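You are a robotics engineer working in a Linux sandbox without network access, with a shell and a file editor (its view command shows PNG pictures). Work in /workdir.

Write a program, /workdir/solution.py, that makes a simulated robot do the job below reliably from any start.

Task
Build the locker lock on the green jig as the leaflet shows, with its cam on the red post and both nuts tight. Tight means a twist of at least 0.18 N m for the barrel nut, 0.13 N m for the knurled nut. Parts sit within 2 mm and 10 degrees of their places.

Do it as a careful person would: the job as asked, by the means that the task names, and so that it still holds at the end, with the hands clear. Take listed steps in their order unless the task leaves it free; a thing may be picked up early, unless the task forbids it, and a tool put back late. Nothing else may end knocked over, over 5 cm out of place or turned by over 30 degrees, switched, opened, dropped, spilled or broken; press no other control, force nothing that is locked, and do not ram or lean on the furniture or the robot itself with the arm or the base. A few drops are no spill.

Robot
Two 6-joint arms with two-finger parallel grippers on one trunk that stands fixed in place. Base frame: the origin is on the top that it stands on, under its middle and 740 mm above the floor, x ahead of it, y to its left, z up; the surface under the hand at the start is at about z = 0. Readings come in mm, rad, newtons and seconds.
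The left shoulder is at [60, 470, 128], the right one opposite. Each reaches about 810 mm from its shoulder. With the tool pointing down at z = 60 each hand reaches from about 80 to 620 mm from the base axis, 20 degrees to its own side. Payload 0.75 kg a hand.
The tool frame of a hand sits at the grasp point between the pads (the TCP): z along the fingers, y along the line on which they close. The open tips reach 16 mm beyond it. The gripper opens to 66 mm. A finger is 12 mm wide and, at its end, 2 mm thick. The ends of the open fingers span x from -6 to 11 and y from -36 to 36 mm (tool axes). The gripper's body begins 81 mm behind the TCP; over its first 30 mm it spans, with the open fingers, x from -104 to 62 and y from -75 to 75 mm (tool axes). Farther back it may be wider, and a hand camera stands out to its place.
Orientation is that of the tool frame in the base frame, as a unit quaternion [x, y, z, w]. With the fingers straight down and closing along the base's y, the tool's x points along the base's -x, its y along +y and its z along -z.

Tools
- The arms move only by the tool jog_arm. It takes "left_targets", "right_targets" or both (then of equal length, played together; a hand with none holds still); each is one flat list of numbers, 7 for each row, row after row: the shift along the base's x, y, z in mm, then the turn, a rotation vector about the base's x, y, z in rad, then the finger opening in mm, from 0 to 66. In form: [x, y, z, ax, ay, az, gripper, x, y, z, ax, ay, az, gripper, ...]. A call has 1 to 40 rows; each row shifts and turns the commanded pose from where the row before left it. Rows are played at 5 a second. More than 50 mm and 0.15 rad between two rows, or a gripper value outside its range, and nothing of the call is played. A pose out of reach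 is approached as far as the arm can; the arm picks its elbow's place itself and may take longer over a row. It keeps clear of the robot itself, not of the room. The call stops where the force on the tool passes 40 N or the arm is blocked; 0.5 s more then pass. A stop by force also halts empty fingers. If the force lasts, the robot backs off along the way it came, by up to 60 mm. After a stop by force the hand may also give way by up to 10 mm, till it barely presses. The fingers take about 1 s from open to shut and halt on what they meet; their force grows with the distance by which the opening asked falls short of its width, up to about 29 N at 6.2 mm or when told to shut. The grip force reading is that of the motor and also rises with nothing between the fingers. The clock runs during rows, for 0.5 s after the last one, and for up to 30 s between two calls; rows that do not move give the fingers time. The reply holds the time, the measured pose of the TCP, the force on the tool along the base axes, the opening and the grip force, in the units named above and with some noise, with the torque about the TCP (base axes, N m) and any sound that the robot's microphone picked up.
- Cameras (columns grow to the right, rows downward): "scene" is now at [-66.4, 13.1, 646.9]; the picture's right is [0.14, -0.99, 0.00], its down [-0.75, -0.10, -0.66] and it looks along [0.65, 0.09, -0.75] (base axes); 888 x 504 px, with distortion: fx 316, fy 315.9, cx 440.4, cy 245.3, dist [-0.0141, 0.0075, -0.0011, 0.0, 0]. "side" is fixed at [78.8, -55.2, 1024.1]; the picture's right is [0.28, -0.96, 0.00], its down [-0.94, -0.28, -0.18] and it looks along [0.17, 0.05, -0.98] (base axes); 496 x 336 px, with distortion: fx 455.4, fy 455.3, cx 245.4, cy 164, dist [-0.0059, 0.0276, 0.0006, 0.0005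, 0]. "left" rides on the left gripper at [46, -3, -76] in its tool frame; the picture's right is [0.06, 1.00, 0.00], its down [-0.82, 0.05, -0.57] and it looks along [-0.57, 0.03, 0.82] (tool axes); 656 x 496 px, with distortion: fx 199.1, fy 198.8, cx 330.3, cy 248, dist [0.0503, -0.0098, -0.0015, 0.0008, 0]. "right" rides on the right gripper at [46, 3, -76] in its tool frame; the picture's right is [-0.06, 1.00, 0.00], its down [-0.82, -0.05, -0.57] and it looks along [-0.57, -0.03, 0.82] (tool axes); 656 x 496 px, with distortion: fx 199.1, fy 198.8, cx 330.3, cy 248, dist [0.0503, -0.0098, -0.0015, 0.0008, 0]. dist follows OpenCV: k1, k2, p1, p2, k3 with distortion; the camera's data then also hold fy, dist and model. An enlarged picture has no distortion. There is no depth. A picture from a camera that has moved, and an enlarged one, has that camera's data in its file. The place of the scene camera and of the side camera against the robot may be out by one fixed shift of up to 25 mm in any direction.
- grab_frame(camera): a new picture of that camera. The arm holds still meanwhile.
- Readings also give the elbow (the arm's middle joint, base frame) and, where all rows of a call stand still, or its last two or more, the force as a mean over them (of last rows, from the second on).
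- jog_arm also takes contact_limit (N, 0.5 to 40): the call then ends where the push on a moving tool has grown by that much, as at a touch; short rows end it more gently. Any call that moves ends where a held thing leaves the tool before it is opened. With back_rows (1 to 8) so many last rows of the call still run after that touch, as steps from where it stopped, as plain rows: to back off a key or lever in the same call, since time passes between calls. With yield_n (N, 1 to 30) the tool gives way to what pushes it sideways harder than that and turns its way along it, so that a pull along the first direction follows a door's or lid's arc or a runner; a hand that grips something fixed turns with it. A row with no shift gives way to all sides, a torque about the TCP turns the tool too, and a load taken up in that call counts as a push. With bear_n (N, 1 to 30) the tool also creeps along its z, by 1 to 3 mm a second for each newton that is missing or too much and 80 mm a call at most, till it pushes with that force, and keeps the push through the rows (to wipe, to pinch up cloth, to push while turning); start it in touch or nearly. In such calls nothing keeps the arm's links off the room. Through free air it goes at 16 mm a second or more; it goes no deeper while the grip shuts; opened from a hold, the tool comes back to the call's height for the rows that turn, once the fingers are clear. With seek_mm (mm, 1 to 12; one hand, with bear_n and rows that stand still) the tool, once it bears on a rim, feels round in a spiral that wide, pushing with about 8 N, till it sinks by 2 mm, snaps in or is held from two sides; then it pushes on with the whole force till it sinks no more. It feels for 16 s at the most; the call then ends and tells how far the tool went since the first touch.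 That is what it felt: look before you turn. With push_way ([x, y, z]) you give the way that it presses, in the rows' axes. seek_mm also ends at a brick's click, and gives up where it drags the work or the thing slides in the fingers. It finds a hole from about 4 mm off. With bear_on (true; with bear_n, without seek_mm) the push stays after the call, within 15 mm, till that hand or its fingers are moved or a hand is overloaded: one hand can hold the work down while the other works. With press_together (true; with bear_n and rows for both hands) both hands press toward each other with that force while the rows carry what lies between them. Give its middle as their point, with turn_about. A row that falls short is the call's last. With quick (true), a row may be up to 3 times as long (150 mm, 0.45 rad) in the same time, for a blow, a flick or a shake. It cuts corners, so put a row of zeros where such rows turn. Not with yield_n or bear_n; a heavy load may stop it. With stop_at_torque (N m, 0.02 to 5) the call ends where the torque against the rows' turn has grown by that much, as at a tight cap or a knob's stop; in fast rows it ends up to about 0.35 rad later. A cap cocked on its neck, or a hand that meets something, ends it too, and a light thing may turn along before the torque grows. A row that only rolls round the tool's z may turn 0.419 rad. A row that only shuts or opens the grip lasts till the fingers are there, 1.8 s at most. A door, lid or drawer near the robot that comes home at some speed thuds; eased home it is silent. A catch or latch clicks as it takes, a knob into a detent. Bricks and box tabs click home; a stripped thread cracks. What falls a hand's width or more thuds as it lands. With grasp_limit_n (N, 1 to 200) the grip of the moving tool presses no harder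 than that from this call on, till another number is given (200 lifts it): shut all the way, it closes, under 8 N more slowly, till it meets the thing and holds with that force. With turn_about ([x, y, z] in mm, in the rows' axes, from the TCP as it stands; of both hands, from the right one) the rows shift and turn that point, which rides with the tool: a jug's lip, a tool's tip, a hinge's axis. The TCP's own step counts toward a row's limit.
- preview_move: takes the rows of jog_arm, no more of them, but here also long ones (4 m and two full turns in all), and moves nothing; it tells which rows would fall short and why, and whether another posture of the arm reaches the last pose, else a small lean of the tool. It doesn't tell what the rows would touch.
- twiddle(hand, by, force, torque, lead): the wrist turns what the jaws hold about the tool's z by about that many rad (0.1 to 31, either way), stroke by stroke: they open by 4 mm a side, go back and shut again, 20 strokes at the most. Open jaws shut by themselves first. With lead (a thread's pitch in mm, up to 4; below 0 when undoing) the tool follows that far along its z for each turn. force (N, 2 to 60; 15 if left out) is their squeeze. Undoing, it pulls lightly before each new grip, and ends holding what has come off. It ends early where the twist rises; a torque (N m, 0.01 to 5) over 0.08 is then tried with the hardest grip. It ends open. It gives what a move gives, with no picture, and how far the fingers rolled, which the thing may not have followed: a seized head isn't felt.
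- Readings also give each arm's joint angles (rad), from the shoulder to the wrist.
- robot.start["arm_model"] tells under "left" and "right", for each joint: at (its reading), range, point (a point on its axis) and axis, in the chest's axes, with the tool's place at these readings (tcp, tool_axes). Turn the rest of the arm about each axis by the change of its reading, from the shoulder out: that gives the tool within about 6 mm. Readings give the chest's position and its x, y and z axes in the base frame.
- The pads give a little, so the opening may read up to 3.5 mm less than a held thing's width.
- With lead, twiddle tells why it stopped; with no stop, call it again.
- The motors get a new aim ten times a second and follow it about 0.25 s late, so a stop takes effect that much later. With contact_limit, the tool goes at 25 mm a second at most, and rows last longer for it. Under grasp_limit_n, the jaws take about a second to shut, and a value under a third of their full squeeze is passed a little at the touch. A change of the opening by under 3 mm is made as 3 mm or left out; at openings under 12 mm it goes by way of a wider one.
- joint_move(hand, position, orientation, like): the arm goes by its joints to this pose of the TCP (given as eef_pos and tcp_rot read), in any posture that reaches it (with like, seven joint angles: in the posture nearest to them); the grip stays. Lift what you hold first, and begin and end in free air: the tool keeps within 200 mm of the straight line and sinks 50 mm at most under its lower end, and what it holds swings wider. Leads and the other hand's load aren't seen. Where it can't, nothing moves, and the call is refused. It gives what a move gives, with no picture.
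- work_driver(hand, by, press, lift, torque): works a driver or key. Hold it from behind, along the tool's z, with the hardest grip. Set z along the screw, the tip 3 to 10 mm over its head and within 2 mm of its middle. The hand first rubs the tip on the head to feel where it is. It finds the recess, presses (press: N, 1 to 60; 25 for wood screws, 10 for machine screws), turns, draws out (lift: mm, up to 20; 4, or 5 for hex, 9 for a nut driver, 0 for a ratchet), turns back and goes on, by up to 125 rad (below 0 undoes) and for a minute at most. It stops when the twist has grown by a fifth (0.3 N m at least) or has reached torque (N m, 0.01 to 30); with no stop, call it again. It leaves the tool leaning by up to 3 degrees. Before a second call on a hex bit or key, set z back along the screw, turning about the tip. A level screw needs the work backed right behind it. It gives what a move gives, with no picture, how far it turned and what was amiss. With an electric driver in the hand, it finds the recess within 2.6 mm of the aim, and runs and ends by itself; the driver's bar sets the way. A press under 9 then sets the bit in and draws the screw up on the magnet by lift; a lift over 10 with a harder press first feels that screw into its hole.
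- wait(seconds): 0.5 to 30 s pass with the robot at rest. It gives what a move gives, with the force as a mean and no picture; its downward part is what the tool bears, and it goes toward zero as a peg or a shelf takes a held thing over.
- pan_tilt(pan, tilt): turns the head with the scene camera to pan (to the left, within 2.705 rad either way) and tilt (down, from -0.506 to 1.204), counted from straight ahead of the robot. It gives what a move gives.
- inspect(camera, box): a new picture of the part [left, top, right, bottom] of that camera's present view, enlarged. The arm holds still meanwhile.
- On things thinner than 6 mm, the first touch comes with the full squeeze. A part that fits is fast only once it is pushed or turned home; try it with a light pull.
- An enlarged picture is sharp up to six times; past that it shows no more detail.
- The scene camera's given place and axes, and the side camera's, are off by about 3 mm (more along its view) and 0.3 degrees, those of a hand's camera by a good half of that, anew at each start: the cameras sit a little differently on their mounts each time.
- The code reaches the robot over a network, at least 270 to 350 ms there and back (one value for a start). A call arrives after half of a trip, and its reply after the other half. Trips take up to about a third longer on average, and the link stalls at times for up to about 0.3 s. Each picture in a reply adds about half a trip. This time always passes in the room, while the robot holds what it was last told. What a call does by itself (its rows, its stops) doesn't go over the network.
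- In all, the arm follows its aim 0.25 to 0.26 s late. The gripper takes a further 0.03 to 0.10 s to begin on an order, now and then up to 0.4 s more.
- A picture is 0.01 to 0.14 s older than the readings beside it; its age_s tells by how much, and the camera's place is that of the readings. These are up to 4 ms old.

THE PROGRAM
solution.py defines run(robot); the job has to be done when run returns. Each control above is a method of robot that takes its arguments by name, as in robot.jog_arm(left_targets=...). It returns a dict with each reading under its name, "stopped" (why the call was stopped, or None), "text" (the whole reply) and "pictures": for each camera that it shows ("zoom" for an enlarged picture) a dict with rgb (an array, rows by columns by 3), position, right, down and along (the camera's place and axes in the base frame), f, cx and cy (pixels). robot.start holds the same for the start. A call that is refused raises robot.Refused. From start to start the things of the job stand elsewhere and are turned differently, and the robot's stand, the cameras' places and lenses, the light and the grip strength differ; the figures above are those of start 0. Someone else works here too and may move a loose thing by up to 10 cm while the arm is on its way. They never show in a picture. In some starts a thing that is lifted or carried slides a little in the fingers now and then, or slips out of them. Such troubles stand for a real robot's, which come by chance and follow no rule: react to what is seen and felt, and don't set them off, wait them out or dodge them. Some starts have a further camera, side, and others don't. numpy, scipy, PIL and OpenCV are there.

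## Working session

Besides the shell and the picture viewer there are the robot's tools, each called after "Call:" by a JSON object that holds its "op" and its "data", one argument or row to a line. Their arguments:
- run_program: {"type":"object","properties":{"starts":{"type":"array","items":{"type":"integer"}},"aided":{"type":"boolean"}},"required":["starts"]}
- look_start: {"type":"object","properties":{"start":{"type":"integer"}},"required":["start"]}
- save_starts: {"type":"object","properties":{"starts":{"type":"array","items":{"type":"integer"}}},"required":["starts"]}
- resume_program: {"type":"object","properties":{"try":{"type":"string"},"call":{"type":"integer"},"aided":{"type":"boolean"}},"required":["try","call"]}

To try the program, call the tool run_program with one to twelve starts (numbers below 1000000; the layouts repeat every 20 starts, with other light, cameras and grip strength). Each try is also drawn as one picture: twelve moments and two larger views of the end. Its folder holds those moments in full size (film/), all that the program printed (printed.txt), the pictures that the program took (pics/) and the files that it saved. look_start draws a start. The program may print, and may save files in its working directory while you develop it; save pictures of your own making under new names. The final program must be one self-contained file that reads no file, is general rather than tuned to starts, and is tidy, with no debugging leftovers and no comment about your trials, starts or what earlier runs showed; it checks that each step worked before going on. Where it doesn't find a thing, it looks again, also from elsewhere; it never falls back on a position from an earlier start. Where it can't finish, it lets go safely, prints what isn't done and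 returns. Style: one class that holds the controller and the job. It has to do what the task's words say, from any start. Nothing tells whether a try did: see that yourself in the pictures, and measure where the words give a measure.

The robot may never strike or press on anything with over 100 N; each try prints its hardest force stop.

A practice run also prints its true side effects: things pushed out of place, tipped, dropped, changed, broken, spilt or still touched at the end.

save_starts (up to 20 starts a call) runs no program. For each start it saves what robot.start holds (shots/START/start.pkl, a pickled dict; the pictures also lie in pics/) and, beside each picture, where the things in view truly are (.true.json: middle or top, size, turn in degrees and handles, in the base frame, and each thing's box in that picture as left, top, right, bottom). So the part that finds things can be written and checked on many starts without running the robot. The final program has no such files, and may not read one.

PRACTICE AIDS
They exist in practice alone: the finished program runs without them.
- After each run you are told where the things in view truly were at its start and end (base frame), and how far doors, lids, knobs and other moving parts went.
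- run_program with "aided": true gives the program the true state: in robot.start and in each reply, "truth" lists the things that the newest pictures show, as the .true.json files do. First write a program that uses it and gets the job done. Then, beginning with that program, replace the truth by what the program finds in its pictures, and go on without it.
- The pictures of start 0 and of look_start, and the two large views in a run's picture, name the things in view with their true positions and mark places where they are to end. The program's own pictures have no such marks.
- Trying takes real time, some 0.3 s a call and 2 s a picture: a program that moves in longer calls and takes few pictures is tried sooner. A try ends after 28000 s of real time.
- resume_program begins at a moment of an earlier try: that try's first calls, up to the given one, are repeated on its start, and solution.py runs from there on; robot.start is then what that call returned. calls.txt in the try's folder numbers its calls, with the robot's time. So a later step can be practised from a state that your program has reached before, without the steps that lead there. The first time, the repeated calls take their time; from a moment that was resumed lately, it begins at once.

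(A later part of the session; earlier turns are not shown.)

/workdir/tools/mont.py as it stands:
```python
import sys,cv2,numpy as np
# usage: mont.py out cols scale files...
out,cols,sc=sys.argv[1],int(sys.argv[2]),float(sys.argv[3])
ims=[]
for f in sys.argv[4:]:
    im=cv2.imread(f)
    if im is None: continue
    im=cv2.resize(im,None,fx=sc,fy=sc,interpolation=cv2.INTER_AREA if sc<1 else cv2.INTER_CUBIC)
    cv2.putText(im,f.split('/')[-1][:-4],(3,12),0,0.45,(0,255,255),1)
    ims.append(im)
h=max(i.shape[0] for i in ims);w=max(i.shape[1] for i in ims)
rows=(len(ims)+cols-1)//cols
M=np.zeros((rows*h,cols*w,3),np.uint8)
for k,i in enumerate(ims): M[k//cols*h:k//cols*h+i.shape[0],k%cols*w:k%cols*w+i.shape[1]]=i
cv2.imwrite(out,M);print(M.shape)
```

View /tmp/a.png

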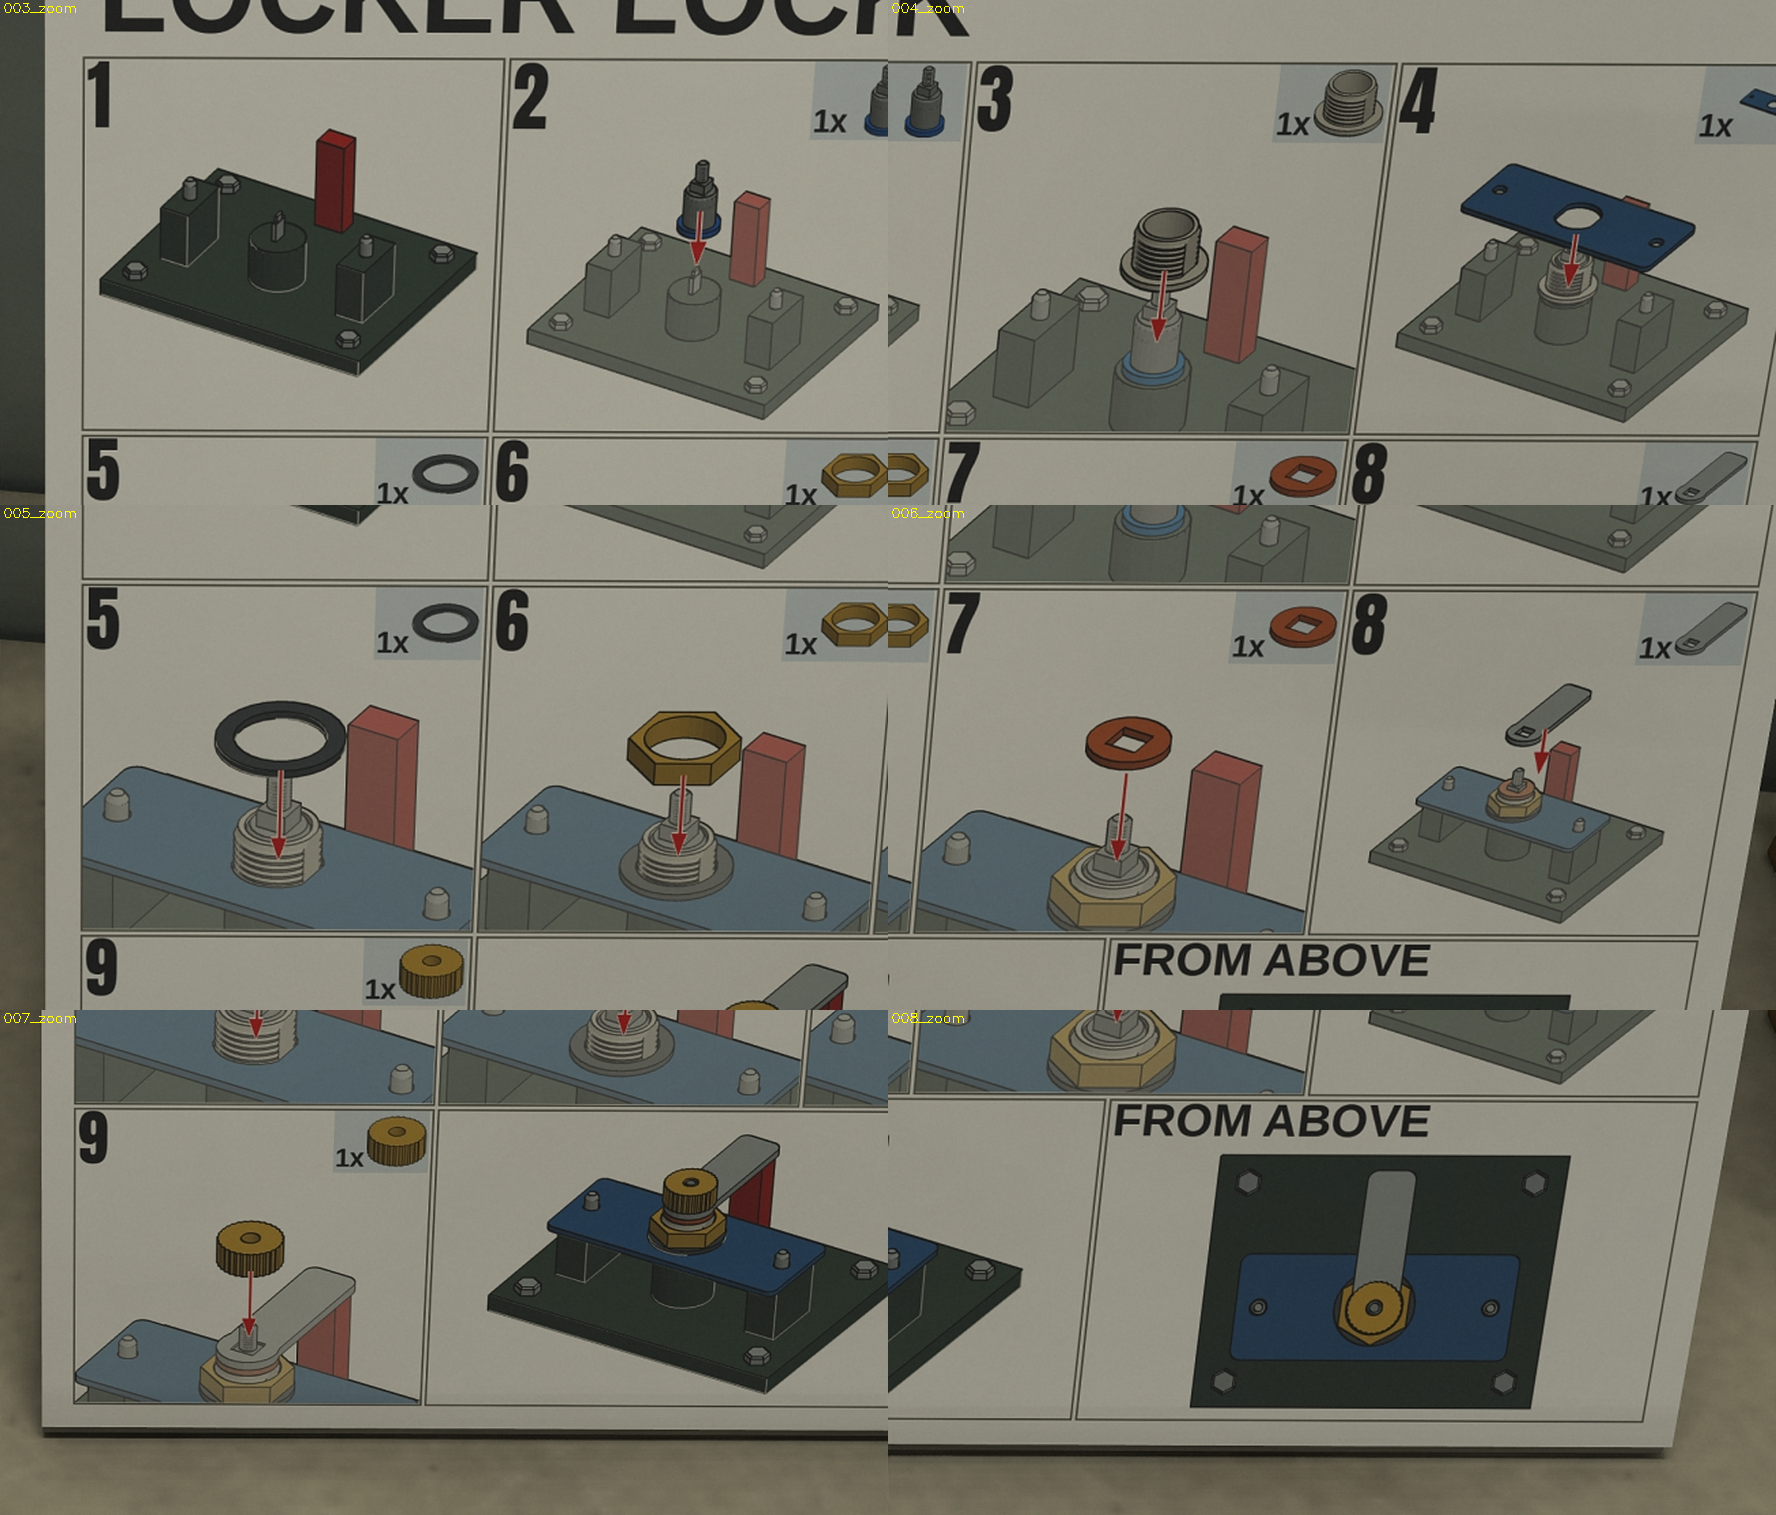

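View /tmp/b.png

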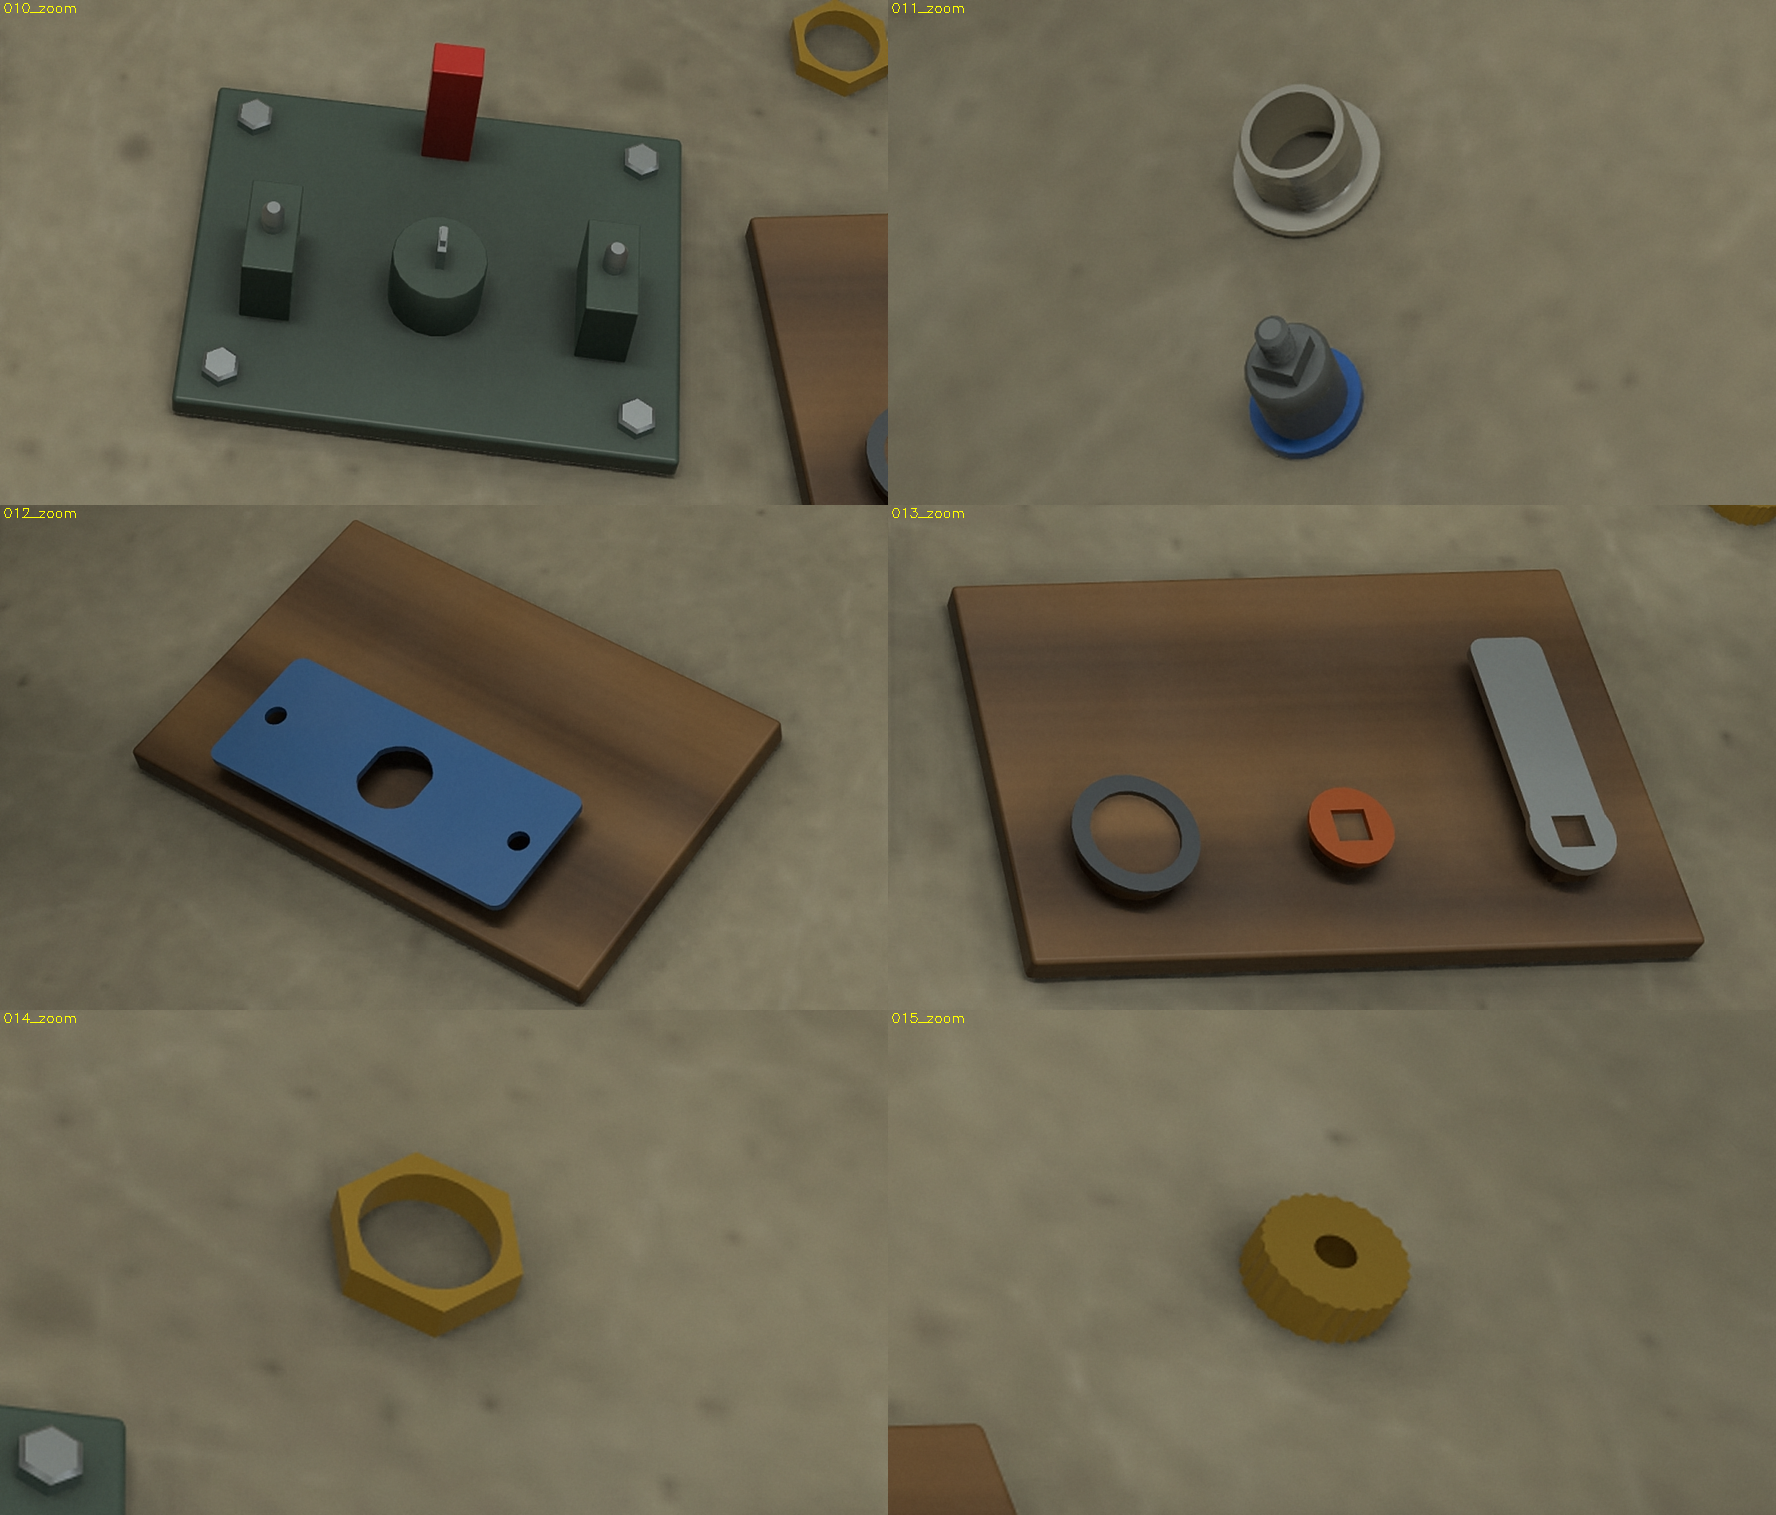

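```bash
cd /workdir
cat > solution.py <<'E'
import numpy as np, time, os, pickle
from scipy.spatial.transform import Rotation as Rot
DOWN=np.diag([-1.,1,-1])
def Rz(a): return Rot.from_rotvec([0,0,a]).as_matrix()
class X:
    def __init__(s,robot):
        s.r=robot; s.last=robot.start; s.log=[]; s.g={'left':66,'right':66}
        s.cmd={h:s.pose(h) for h in s.g}
    def pose(s,h): return np.array(s.last[h+'_eef_pos']),Rot.from_quat(s.last[h+'_tcp_rot']).as_matrix()
    def go(s,h,p,R=None,g=None,still=1,**k):
        p0,R0=s.cmd[h]; p=np.array(p,float); R=R0 if R is None else R
        if g is not None: s.g[h]=g
        w=Rot.from_matrix(R@R0.T).as_rotvec(); d=p-p0
        n=int(max(np.linalg.norm(d)/35,np.linalg.norm(w)/.14))+1
        t=time.time()
        s.last=s.r.jog_arm(**{h+'_targets':[*map(float,d/n),*map(float,w/n),s.g[h]]*n+[0,0,0,0,0,0,s.g[h]]*still},**k)
        s.cmd[h]=(p,R); pm,Rm=s.pose(h)
        print(h,p.round(1),(pm-p).round(1),np.degrees(Rot.from_matrix(Rm@R.T).as_rotvec()).round(1),s.last[h+'_force'],s.last['stopped'],round(time.time()-t,1))
        s.log.append(('go',h,p,R,{k:v for k,v in s.last.items() if k!='pictures'}))
    def pic(s,h,box=None):
        t=time.time()
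        r=s.r.grab_frame(camera=h) if box is None else s.r.inspect(camera=h,box=box)
        p=list(r['pictures'].values())[0]; s.log.append(('pic',h,p)); print('pic',round(time.time()-t,1))
def run(robot):
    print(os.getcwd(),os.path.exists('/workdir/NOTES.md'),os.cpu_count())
    x=X(robot)
    B=lambda z,u=330,v=215:[u-328/z,v-248/z,u+328/z,v+248/z]
    x.go('left',[280,260,200],DOWN)
    for yaw in (0,.8,1.57,2.4,3.1,-.8):
        x.go('right',[318,-15,90],Rz(yaw)@DOWN); x.pic('right'); x.pic('right',B(2,330,170))
    x.go('right',[318,-15,90],DOWN,g=30);x.pic('right',B(2))
    x.go('right',[318,-15,90],DOWN,g=0,still=4);x.pic('right',B(2))
    for p in ([277,-140,55],[287,-194,55],[315,-245,55],[420,-125,45],[421,-323,45]):
        x.go('right',p,DOWN,g=50); x.pic('right',B(3,330,195))
    x.go('right',[300,-300,200])
    for p in ([173,222,62],[219,237,62],[337,238,60]):
        for yaw in (0,-1.57,-3.1):
            x.go('left',p,Rz(yaw)@DOWN,g=60); x.pic('left',B(4 if p[0]<300 else 2,330,185))
    pickle.dump(x.log,open('log.pkl','wb'))
E
```

```text
(no output)
```

Call:
{"op": "run_program", "data": {
  "starts": [0],
  "aided": true
}}

```text
start 0: the program ran to its end; ended at 75 s after 52 calls; force stops 0; side effects: none; picture: runs/003_start0/film.png
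truly, at the start (base frame, mm): locker plug middle [173.0, 222.0, 17.0], turned -6.0 degrees; threaded barrel middle [219.0, 237.0, 9.0], turned 173.0 degrees; door plate middle [337.0, 238.0, 21.0], turned -112.0 degrees; large washer middle [277.0, -140.0, 20.0], turned -80.0 degrees; drive washer middle [287.0, -194.0, 20.0], turned -80.0 degrees; locking cam middle [315.0, -245.0, 21.0], turned -80.0 degrees; barrel nut middle [420.0, -125.0, 4.0], turned -144.0 degrees; knurled nut middle [421.0, -323.0, 5.0], turned -96.0 degrees; washer board middle [312.0, -190.0, 10.0], turned -80.0 degrees; leaflet middle [594.0, -98.0, 133.0], turned -82.0 degrees; locker parts board middle [363.0, 228.0, 10.0], turned -112.0 degrees
truly, at the end (base frame, mm): locker plug middle [97.0, 188.0, 17.0], turned -6.0 degrees; threaded barrel middle [219.0, 237.0, 9.0], turned 173.0 degrees; door plate middle [337.0, 238.0, 21.0], turned -112.0 degrees; large washer middle [277.0, -140.0, 20.0], turned -80.0 degrees; drive washer middle [287.0, -194.0, 20.0], turned -80.0 degrees; locking cam middle [315.0, -245.0, 21.0], turned -80.0 degrees; barrel nut middle [420.0, -125.0, 4.0], turned -144.0 degrees; knurled nut middle [421.0, -323.0, 5.0], turned -96.0 degrees; locker parts board middle [363.0, 228.0, 10.0], turned -112.0 degrees; washer board middle [312.0, -190.0, 10.0], turned -80.0 degrees; sealed carton middle [670.0, 424.0, 98.0], turned -99.0 degrees; sealed carton middle [670.0, 430.0, 33.0], turned -94.0 degrees; leaflet middle [594.0, -98.0, 133.0], turned -82.0 degrees
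/workdir/runs/003_start0 True 2
left [280. 260. 200.] [-1.2  0.1  0.9] [0.6 0.7 0. ] [9.7, -9.9, 4.4] None 1.3
right [318. -15.  90.] [-1.8 -4.2  3.3] [-0.2 -0.2 -0.1] [-6.2, -13.2, -0.4] None 1.2
pic 0.9
pic 1.1
right [318. -15.  90.] [-2.4 -2.4  2.9] [0.5 0.6 0.1] [-10.5, -16.7, -3.5] None 1.6
pic 1.2
pic 0.8
right [318. -15.  90.] [-2.9 -2.   2. ] [ 0.   1.3 -0.1] [-10.2, -18.4, -4.2] None 1.1
pic 0.8
pic 0.8
right [318. -15.  90.] [-1.1 -2.   2.4] [-0.9  1.5 -0.2] [-11.2, -19.1, -3.2] None 1.2
pic 1.2
pic 0.8
right [318. -15.  90.] [-0.2 -2.7  2.6] [-1.6  1.1 -0.7] [-4.4, -7.7, -0.5] None 1.3
pic 1.2
pic 0.8
right [318. -15.  90.] [-1.6 -1.5  1. ] [ -1.7  -1.6 -77.8] [3.0, 3.8, 3.8] None 1.6
pic 1.2
pic 0.7
right [318. -15.  90.] [-3.3 -0.7  0.4] [  -1.1   -2.8 -123.1] [-0.3, -1.9, 1.1] None 0.7
pic 0.7
right [318. -15.  90.] [-3.7 -0.5  0.1] [  -1.3   -2.7 -123.3] [-1.7, -3.0, 0.9] None 1.6
pic 0.8
right [ 277. -140.   55.] [11.9 61.9  6.6] [  -2.7   -3.9 -123.6] [8.6, 16.0, -1.1] None 1.2
pic 0.8
right [ 287. -194.   55.] [ 2.6 99.3  7. ] [  -2.    -4.8 -123.9] [8.6, 16.0, -1.4] None 0.9
pic 0.8
right [ 315. -245.   55.] [-22.2 142.1   7.4] [  -1.7   -4.8 -124.8] [9.0, 15.8, -2.3] None 0.9
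pic 0.8
right [ 420. -125.   45.] [-95.5  63.2  26.9] [   0.3   -4.1 -125.4] [-8.7, -14.3, -2.0] None 1.2
pic 0.8
right [ 421. -323.   45.] [-96.7 241.5  11.5] [  -1.6   -6.2 -125.9] [10.4, 17.0, -1.9] None 0.6
pic 0.8
right [ 300. -300.  200.] [-92.  242.6   9.5] [  -0.9   -7.1 -126.3] [0.6, 0.6, -7.1] None 1.1
left [173. 222.  62.] [-0.7  0.5  9.9] [-0.9 -0.7 -0.1] [1.6, -0.5, 7.6] None 1.8
pic 0.7
left [173. 222.  62.] [-1.8  2.7  6.8] [-0.6  1.   0.1] [-3.0, 4.8, 0.9] None 1.6
pic 1.1
left [173. 222.  62.] [-2.2  5.2  4.9] [1.6 1.4 0.3] [-3.6, 11.4, -2.5] None 1.4
pic 0.7
left [219. 237.  62.] [-3.7  4.8  5.6] [-0.3 -0.3 -0.6] [-4.9, 6.0, -1.1] None 2.5
pic 1.0
left [219. 237.  62.] [-3.5  6.1  5.3] [-0.3  1.1 -0.2] [-8.5, 8.9, -2.0] None 1.7
pic 0.7
left [219. 237.  62.] [-2.9  6.9  5.1] [1.3 1.3 0.1] [-4.8, 10.1, -1.8] None 1.5
pic 1.0
left [337. 238.  60.] [-5.8  3.1  4.2] [-0.6 -0.1 -0.6] [-10.2, 8.7, -1.2] None 2.5
pic 1.0
left [337. 238.  60.] [-5.5  3.2  4.7] [-0.4  1.2 -0. ] [-9.7, 7.1, -0.7] None 1.9
pic 0.8
left [337. 238.  60.] [-4.2  4.5  4.5] [1.1 1.3 0.1] [-6.1, 5.5, 0.2] None 1.5
pic 1.0
```

```bash
cd /workdir; P=runs/003_start0/pics; ls $P | grep png | tr '\n' ' '; python3 - <<'E'
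import pickle
L=pickle.load(open('runs/003_start0/log.pkl','rb'))
g=[l for l in L if l[0]=='go']
for k in (6,9): print(g[k][4]['text'][:1500]);print()
E
python3 tools/mont.py /tmp/a.png 3 1 $(ls $P/*.png | sed -n '5,8p;10p;14p;17,18p;22p')
```

```text
000_left.png 000_right.png 000_scene.png 000_side.png 003_right.png 004_zoom.png 007_right.png 008_zoom.png 010_right.png 011_zoom.png 014_right.png 015_zoom.png 017_right.png 018_zoom.png 021_right.png 022_zoom.png 024_zoom.png 026_zoom.png 029_zoom.png 031_zoom.png 033_zoom.png 036_zoom.png 038_zoom.png 042_zoom.png 045_zoom.png 047_zoom.png 050_zoom.png 052_zoom.png 055_zoom.png 058_zoom.png 060_zoom.png 063_zoom.png clock: 20.7
left_eef_pos: [278.4, 261.2, 200.9]
left_tcp_rot: [-0.001, 1.0, 0.003, -0.004]
left_force: [5.5, -6.7, 0.7]
left_wrist_torque: [0.26, 0.13, -0.01]
left_grip_width: 66.0
left_grasp_force: 0.0
left_joint angles: [0.763, -0.175, 0.0, 1.857, 0.002, 1.471, 0.763]
left_elbow: [64.9, 466.0, 434.1]
right_eef_pos: [316.4, -16.5, 91.0]
right_tcp_rot: [0.881, 0.472, -0.008, 0.017]
right_force: [3.0, 3.8, 3.8]
right_wrist_torque: [-0.29, 0.28, -0.02]
right_grip_width: 66.0
right_grasp_force: 0.1
right_joint angles: [1.065, 0.656, 0.0, 1.045, -0.019, 1.473, -3.06]
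right_elbow: [172.1, -269.1, 329.0]
right hand out of reach, approached as far as the arm can: row 9 (row 9: joint 6 at its end (1 is at the shoulder); short by 1.0 mm and 0.122 rad)
right joints allow a turn about the tool's z of: [6.109, 0.0]
chest position: [0.0, 0.1, 128.1]
chest axes: [[1.0, 0.0, 0.0], [0.0, 1.0, 0.0], [0.0, 0.0, 1.0]]
head pan, tilt: [0.14, 0.852]

clock: 27.4
left_eef_pos: [278.2, 261.4, 201.1]
left_tcp_rot: [-0.001, 1.0, 0.003, -0.004]
left_force: [4.7, -4.9, 0.8]
left_wrist_torque: [0.16, 0.1, -0.01]
left_grip_width: 66.0
left_grasp_force: 0.0
left_joint angles: [0.761, -0.178, 0.0, 1.859, 0.003, 1.471, 0.763]
left_elbow: [63.9, 466.0, 434.0]
right_eef_pos: [288.9, -78.1, 61.6]
right_tcp_rot: [0.881, 0.472, -0.019, 0.028]
right_force: [8.6, 16.0, -1.1]
right_wrist_torque: [-0.32, 0.25, -0.08]
right_grip_width: 50.2
right_grasp_force: 0.0
right_joint angles: [1.054, 0.461, 0.0, 1.484, -0.03, 1.258, -3.061]
right_elbow: [152.1, -308.0, 369.9]
right hand out of reach, approached as far as the arm can: row 3 (row 3: joint 6 at its end (1 is at the shoulder); short by 33.0 mm and 0.017 rad)
right joints allow a turn about the tool's z of: [6.109, 0.0]
chest position: [0.0, 0.1, 128.1]
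chest axes: [[1.0, 0.0, 0.0], [0.0, 1.0, 0.0], [0.0, 0.0, 1.0]]
head pan, tilt: [0.14, 0.852]

(1506, 1968, 3)
```

View /tmp/a.png

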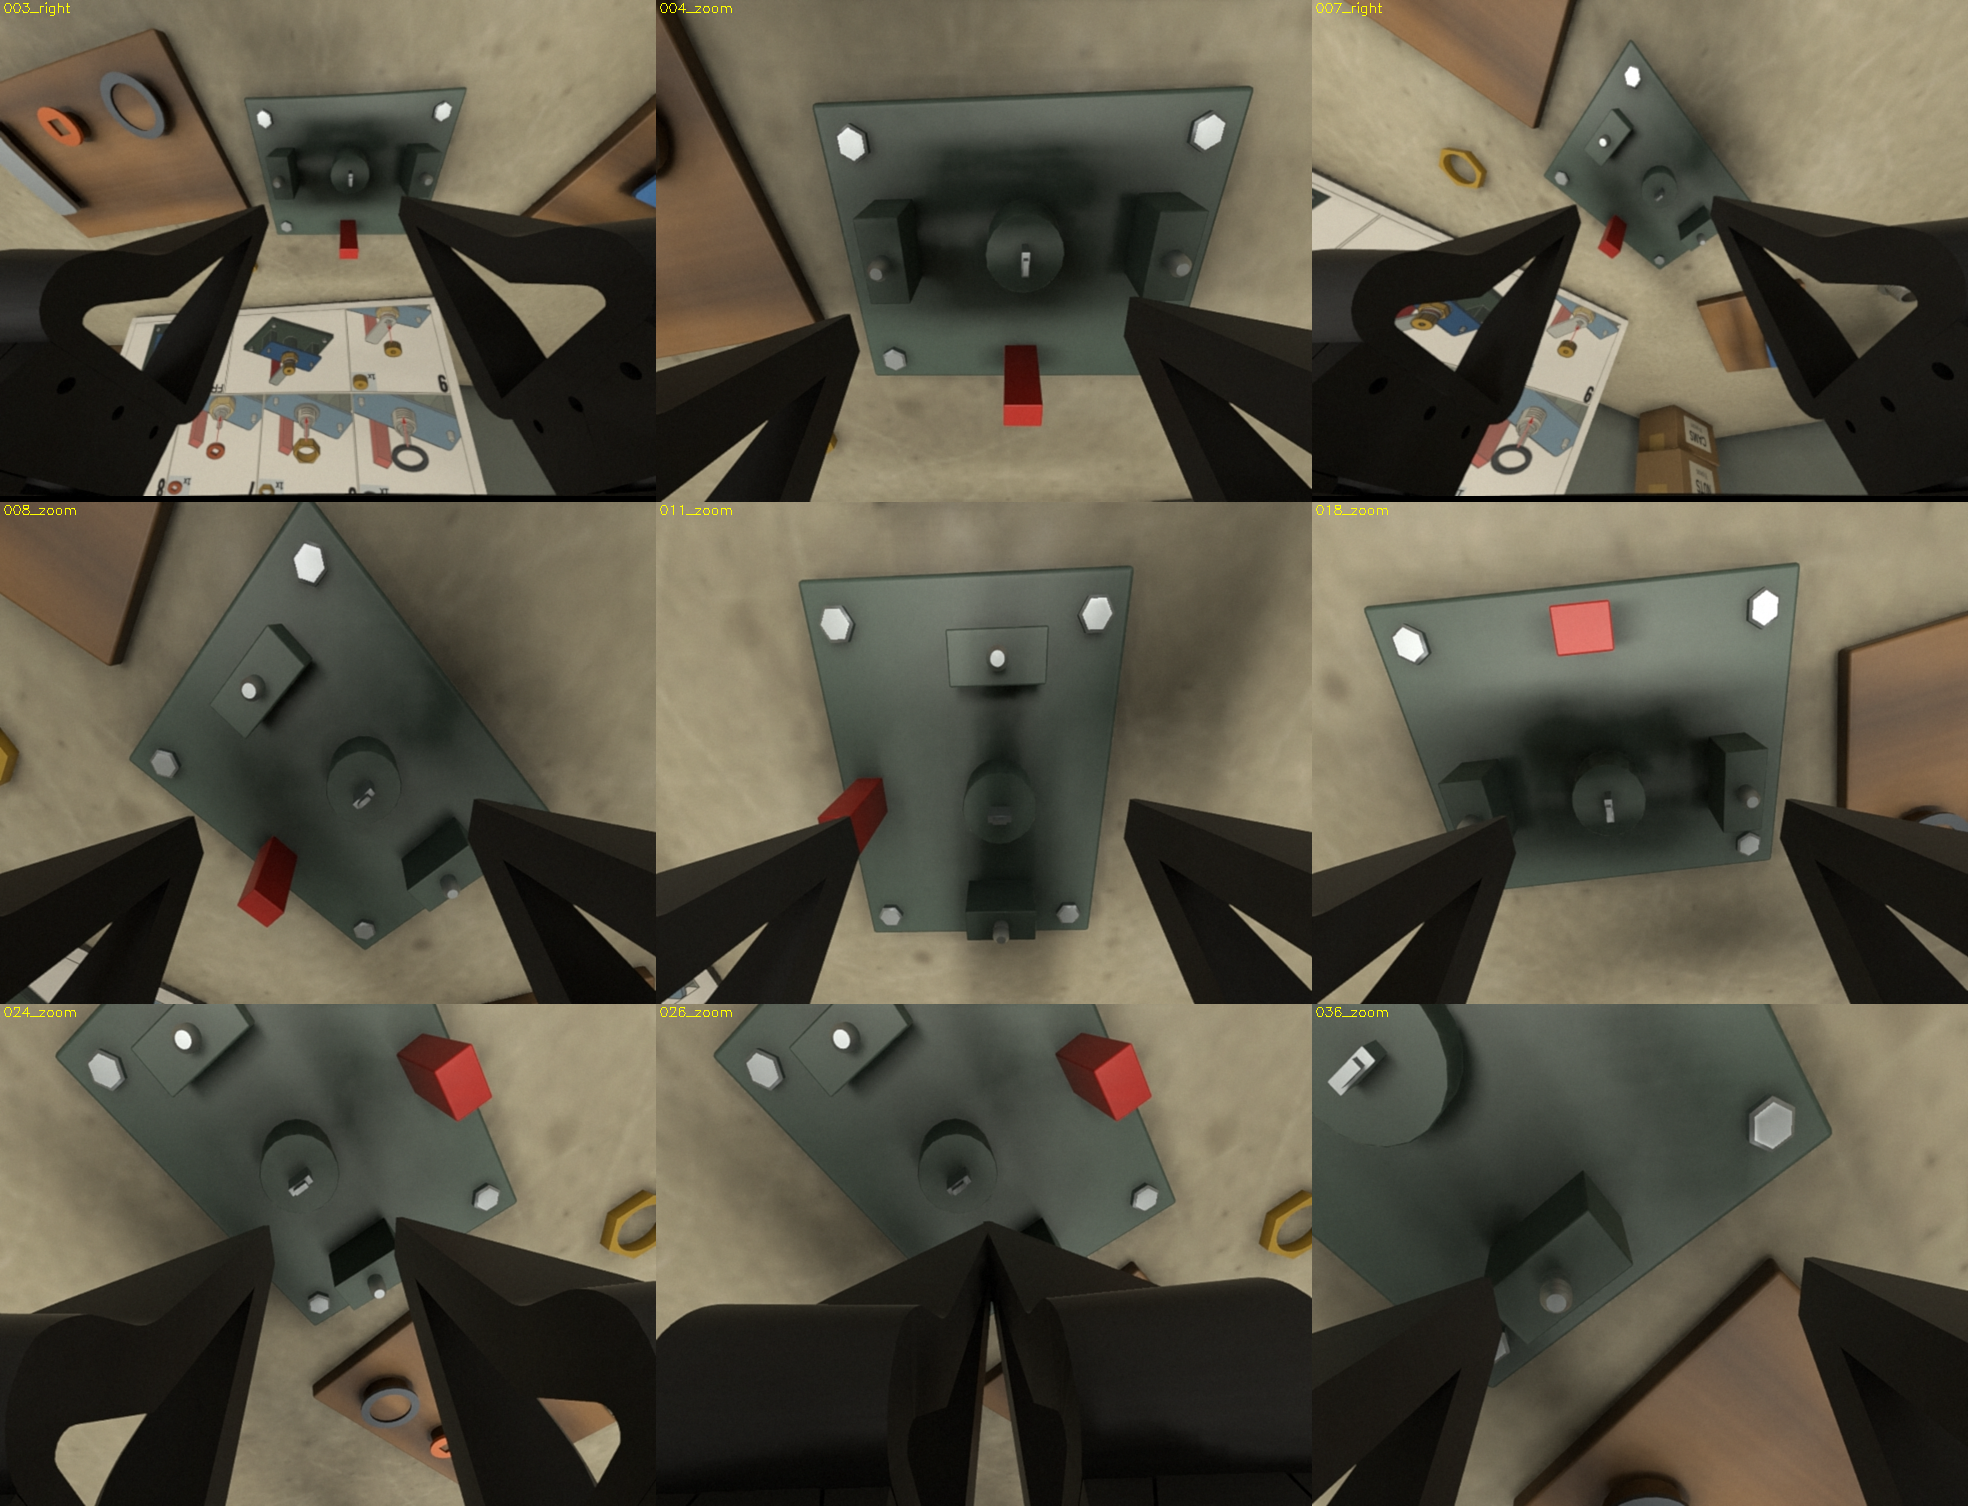

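```bash
cd /workdir; python3 - <<'E'
s=open('solution.py').read()
head=s[:s.index('def run(')]
open('tools/explore.py','w').write(head+"B=lambda z,u=330,v=215:[u-328/z,v-248/z,u+328/z,v+248/z]\n"+'''
def box_at(p,P,z):
    d=np.array(P,float)-p['position']; u=p['cx']+p['f']*(d@p['right'])/(d@p['along']); v=p['cy']+p['f']*(d@p['down'])/(d@p['along'])
    h,w=p['rgb'].shape[:2]
    return [float(a) for a in (u-w/2/z,v-h/2/z,u+w/2/z,v+h/2/z)]
def Ry(a): return Rot.from_rotvec([0,a,0]).as_matrix()
def Rx(a): return Rot.from_rotvec([a,0,0]).as_matrix()
''')
E
cat > solution.py <<'E'
import sys; sys.path.insert(0,'/workdir/tools')
from explore import *
def run(robot):
    x=X(robot); sc=robot.start['pictures']['scene']
    x.go('left',[280,260,200],DOWN)
    for p in ([277,-140,55],[287,-194,55],[315,-245,55],[420,-125,40],[421,-323,40]):
        for yaw in (0,1.57):
            x.go('right',p,Rz(yaw)@DOWN,g=50); x.pic('right',B(3,330,195))
    # fingers seen by the scene camera
    for R,g in ((DOWN,20),(Rz(1.57)@DOWN,20),(Ry(-.8)@Rz(1.57)@DOWN,40),(Ry(-.8)@DOWN,10)):
        p=[250,-150,200]
        x.go('right',p,R,g=g); x.pic('scene',box_at(sc,p,8))
    x.go('right',[300,-300,200],DOWN)
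    for name in ('locker plug','threaded barrel'):
      for k in range(2):
        T={t['name']:t for t in robot.grab_frame(camera='scene')['truth']}
        T.update({t['name']:t for t in robot.grab_frame(camera='left')['truth']})
        p=T[name]['centre'][:2]+[60 if 'plug' in name else 40]
        x.go('left',p,DOWN)
      for yaw in (-2.4,-1.57,-.8,0):
            x.go('left',p,Rz(yaw)@DOWN,g=60); x.pic('left',B(4,330,190))
    pickle.dump(x.log,open('log.pkl','wb'))
E
```

```text
(no output)
```

Call:
{"op": "run_program", "data": {
  "starts": [0],
  "aided": true
}}

```text
start 0: the program ran to its end; ended at 94 s after 58 calls; force stops 0; side effects: none; picture: runs/004_start0/film.png
truly, at the start (base frame, mm): locker plug middle [173.0, 222.0, 17.0], turned -6.0 degrees; threaded barrel middle [219.0, 237.0, 9.0], turned 173.0 degrees; door plate middle [337.0, 238.0, 21.0], turned -112.0 degrees; large washer middle [277.0, -140.0, 20.0], turned -80.0 degrees; drive washer middle [287.0, -194.0, 20.0], turned -80.0 degrees; locking cam middle [315.0, -245.0, 21.0], turned -80.0 degrees; barrel nut middle [420.0, -125.0, 4.0], turned -144.0 degrees; knurled nut middle [421.0, -323.0, 5.0], turned -96.0 degrees; washer board middle [312.0, -190.0, 10.0], turned -80.0 degrees; leaflet middle [594.0, -98.0, 133.0], turned -82.0 degrees; locker parts board middle [363.0, 228.0, 10.0], turned -112.0 degrees
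truly, at the end (base frame, mm): locker plug middle [173.0, 222.0, 17.0], turned -6.0 degrees; threaded barrel middle [219.0, 237.0, 9.0], turned 173.0 degrees; door plate middle [337.0, 238.0, 21.0], turned -112.0 degrees; large washer middle [277.0, -140.0, 20.0], turned -80.0 degrees; drive washer middle [287.0, -194.0, 20.0], turned -80.0 degrees; locking cam middle [315.0, -245.0, 21.0], turned -80.0 degrees; barrel nut middle [420.0, -125.0, 4.0], turned -144.0 degrees; knurled nut middle [421.0, -323.0, 5.0], turned -96.0 degrees; locker parts board middle [363.0, 228.0, 10.0], turned -112.0 degrees; washer board middle [312.0, -190.0, 10.0], turned -80.0 degrees; leaflet middle [594.0, -98.0, 133.0], turned -82.0 degrees; sealed carton middle [670.0, -460.0, 33.0], turned -86.0 degrees
.1] [9.8, -9.6, 5.6] None 1.2
right [ 277. -140.   55.] [-1.6 -1.5  2.5] [-0.1  0.2 -0.1] [5.7, 6.1, 1.7] None 1.0
pic 0.8
right [ 277. -140.   55.] [-3.1 -4.   2.2] [ 0.   1.6 -0.1] [-6.4, -7.2, -2.6] None 1.5
pic 1.1
right [ 287. -194.   55.] [-2.6 -2.1 -2.6] [-0.7  0.5  0.3] [8.3, 10.2, -3.8] None 1.5
pic 0.7
right [ 287. -194.   55.] [-3.6 -4.9 -1.4] [-0.5  1.9 -0.4] [-2.8, -2.8, -5.6] None 1.3
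pic 1.0
right [ 315. -245.   55.] [-4.8 -0.2 -2.6] [-0.6  0.8  0.3] [8.8, 9.8, -2.1] None 1.5
pic 0.7
right [ 315. -245.   55.] [-4.6 -2.8  0.9] [-0.1  1.9 -0.1] [-2.7, -1.5, -4.0] None 1.4
pic 1.0
right [ 420. -125.   40.] [-2.9 -2.9  3. ] [ 0.3 -0.1  0.1] [-4.7, -5.9, 2.3] None 1.8
pic 0.7
right [ 420. -125.   40.] [-3.8 -2.2  3.9] [ 0.1  1.4 -0.1] [-13.2, -12.2, -0.8] None 1.6
pic 1.0
right [ 421. -323.   40.] [-5.5 -0.9 -4.2] [0.3 1.5 0.5] [13.3, 5.5, -3.4] None 2.0
pic 0.8
right [ 421. -323.   40.] [-4.6 -1.6  0.9] [ 0.3  2.1 -0.3] [-3.6, -1.5, -1.4] None 1.5
pic 1.0
right [ 250. -150.  200.] [ 1.7 -1.6 -3.6] [-0.3  0.2 -0.2] [-1.7, -4.0, -7.7] None 1.8
pic 0.9
right [ 250. -150.  200.] [-1.2 -1.8  2.6] [-0.2  1.5 -0.1] [-4.9, -8.2, -6.8] None 2.4
pic 1.2
right [ 250. -150.  200.] [ 0.2  1.1 -1.3] [-1.2  1.8  0.3] [2.5, 12.3, 1.2] None 1.1
pic 1.0
right [ 250. -150.  200.] [ 0.3  0.5 -0.5] [-1.  -0.2  0.8] [3.3, 7.1, -1.9] None 1.8
pic 1.2
right [ 300. -300.  200.] [-2.8 -2.8  6.7] [ 0.8 -0.7  0.2] [-8.6, -3.9, -6.3] None 1.5
left [173. 222.  60.] [-2.4  0.7  8.9] [-0.9 -0.6  0. ] [2.8, -2.2, 6.7] None 1.2
left [173. 222.  60.] [-2.8  0.9  8.2] [-0.8 -0.6 -0.1] [1.4, -0.5, 4.7] None 0.7
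left [173. 222.  60.] [-3.1  4.8  5.7] [ 0.7  1.6 -0. ] [-5.6, 8.6, -2.6] None 3.2
pic 1.1
left [173. 222.  60.] [-0.5  2.4  5.5] [-0.1  1.2  0.1] [4.8, -5.8, 2.6] None 1.5
pic 0.8
left [173. 222.  60.] [-1.3  2.9  3.6] [0.  0.6 0. ] [2.7, -5.0, -1.4] None 1.0
pic 1.1
left [173. 222.  60.] [-1.6  2.9  3. ] [ 0.1 -0.2 -0.1] [3.1, -4.4, -3.5] None 1.6
pic 0.8
left [219. 237.  40.] [-1.8  1.5  9.4] [-0.6 -0.7  0. ] [-2.3, 0.3, 4.4] None 0.9
left [219. 237.  40.] [-1.9  1.8  9.1] [-0.6 -0.7  0. ] [-1.3, 0.8, 4.7] None 0.7
left [219. 237.  40.] [-3.8  5.3  6.2] [ 0.7  1.5 -0. ] [-7.1, 9.2, -0.8] None 2.1
pic 1.0
left [219. 237.  40.] [-1.8  3.3  6.1] [-0.1  1.2 -0.2] [2.8, -1.1, 3.0] None 1.1
pic 0.7
left [219. 237.  40.] [-1.5  2.2  4.8] [-0.5  0.7 -0.3] [4.6, -3.7, -0.3] None 0.9
pic 1.1
left [219. 237.  40.] [-1.4  3.3  3.2] [-0.1  0.  -0.2] [3.6, -4.1, -2.9] None 1.5
pic 0.8
```

```bash
cd /workdir; P=runs/004_start0/pics; ls $P | grep zoom.png | tr '\n' ' ';python3 tools/mont.py /tmp/a.png 4 0.7 $(ls $P/*zoom.png | sed -n '1p;3p;5p;7p;9p;15,16p;18,22p'); python3 tools/mont.py /tmp/b.png 2 0.9 $(ls $P/*zoom.png | sed -n '11,14p')
```

```text
003_zoom.png 006_zoom.png 008_zoom.png 011_zoom.png 013_zoom.png 016_zoom.png 018_zoom.png 021_zoom.png 023_zoom.png 026_zoom.png 028_zoom.png 031_zoom.png 033_zoom.png 036_zoom.png 046_zoom.png 048_zoom.png 051_zoom.png 053_zoom.png 062_zoom.png 064_zoom.png 067_zoom.png 069_zoom.png (1053, 1836, 3)
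(908, 1598, 3)
```

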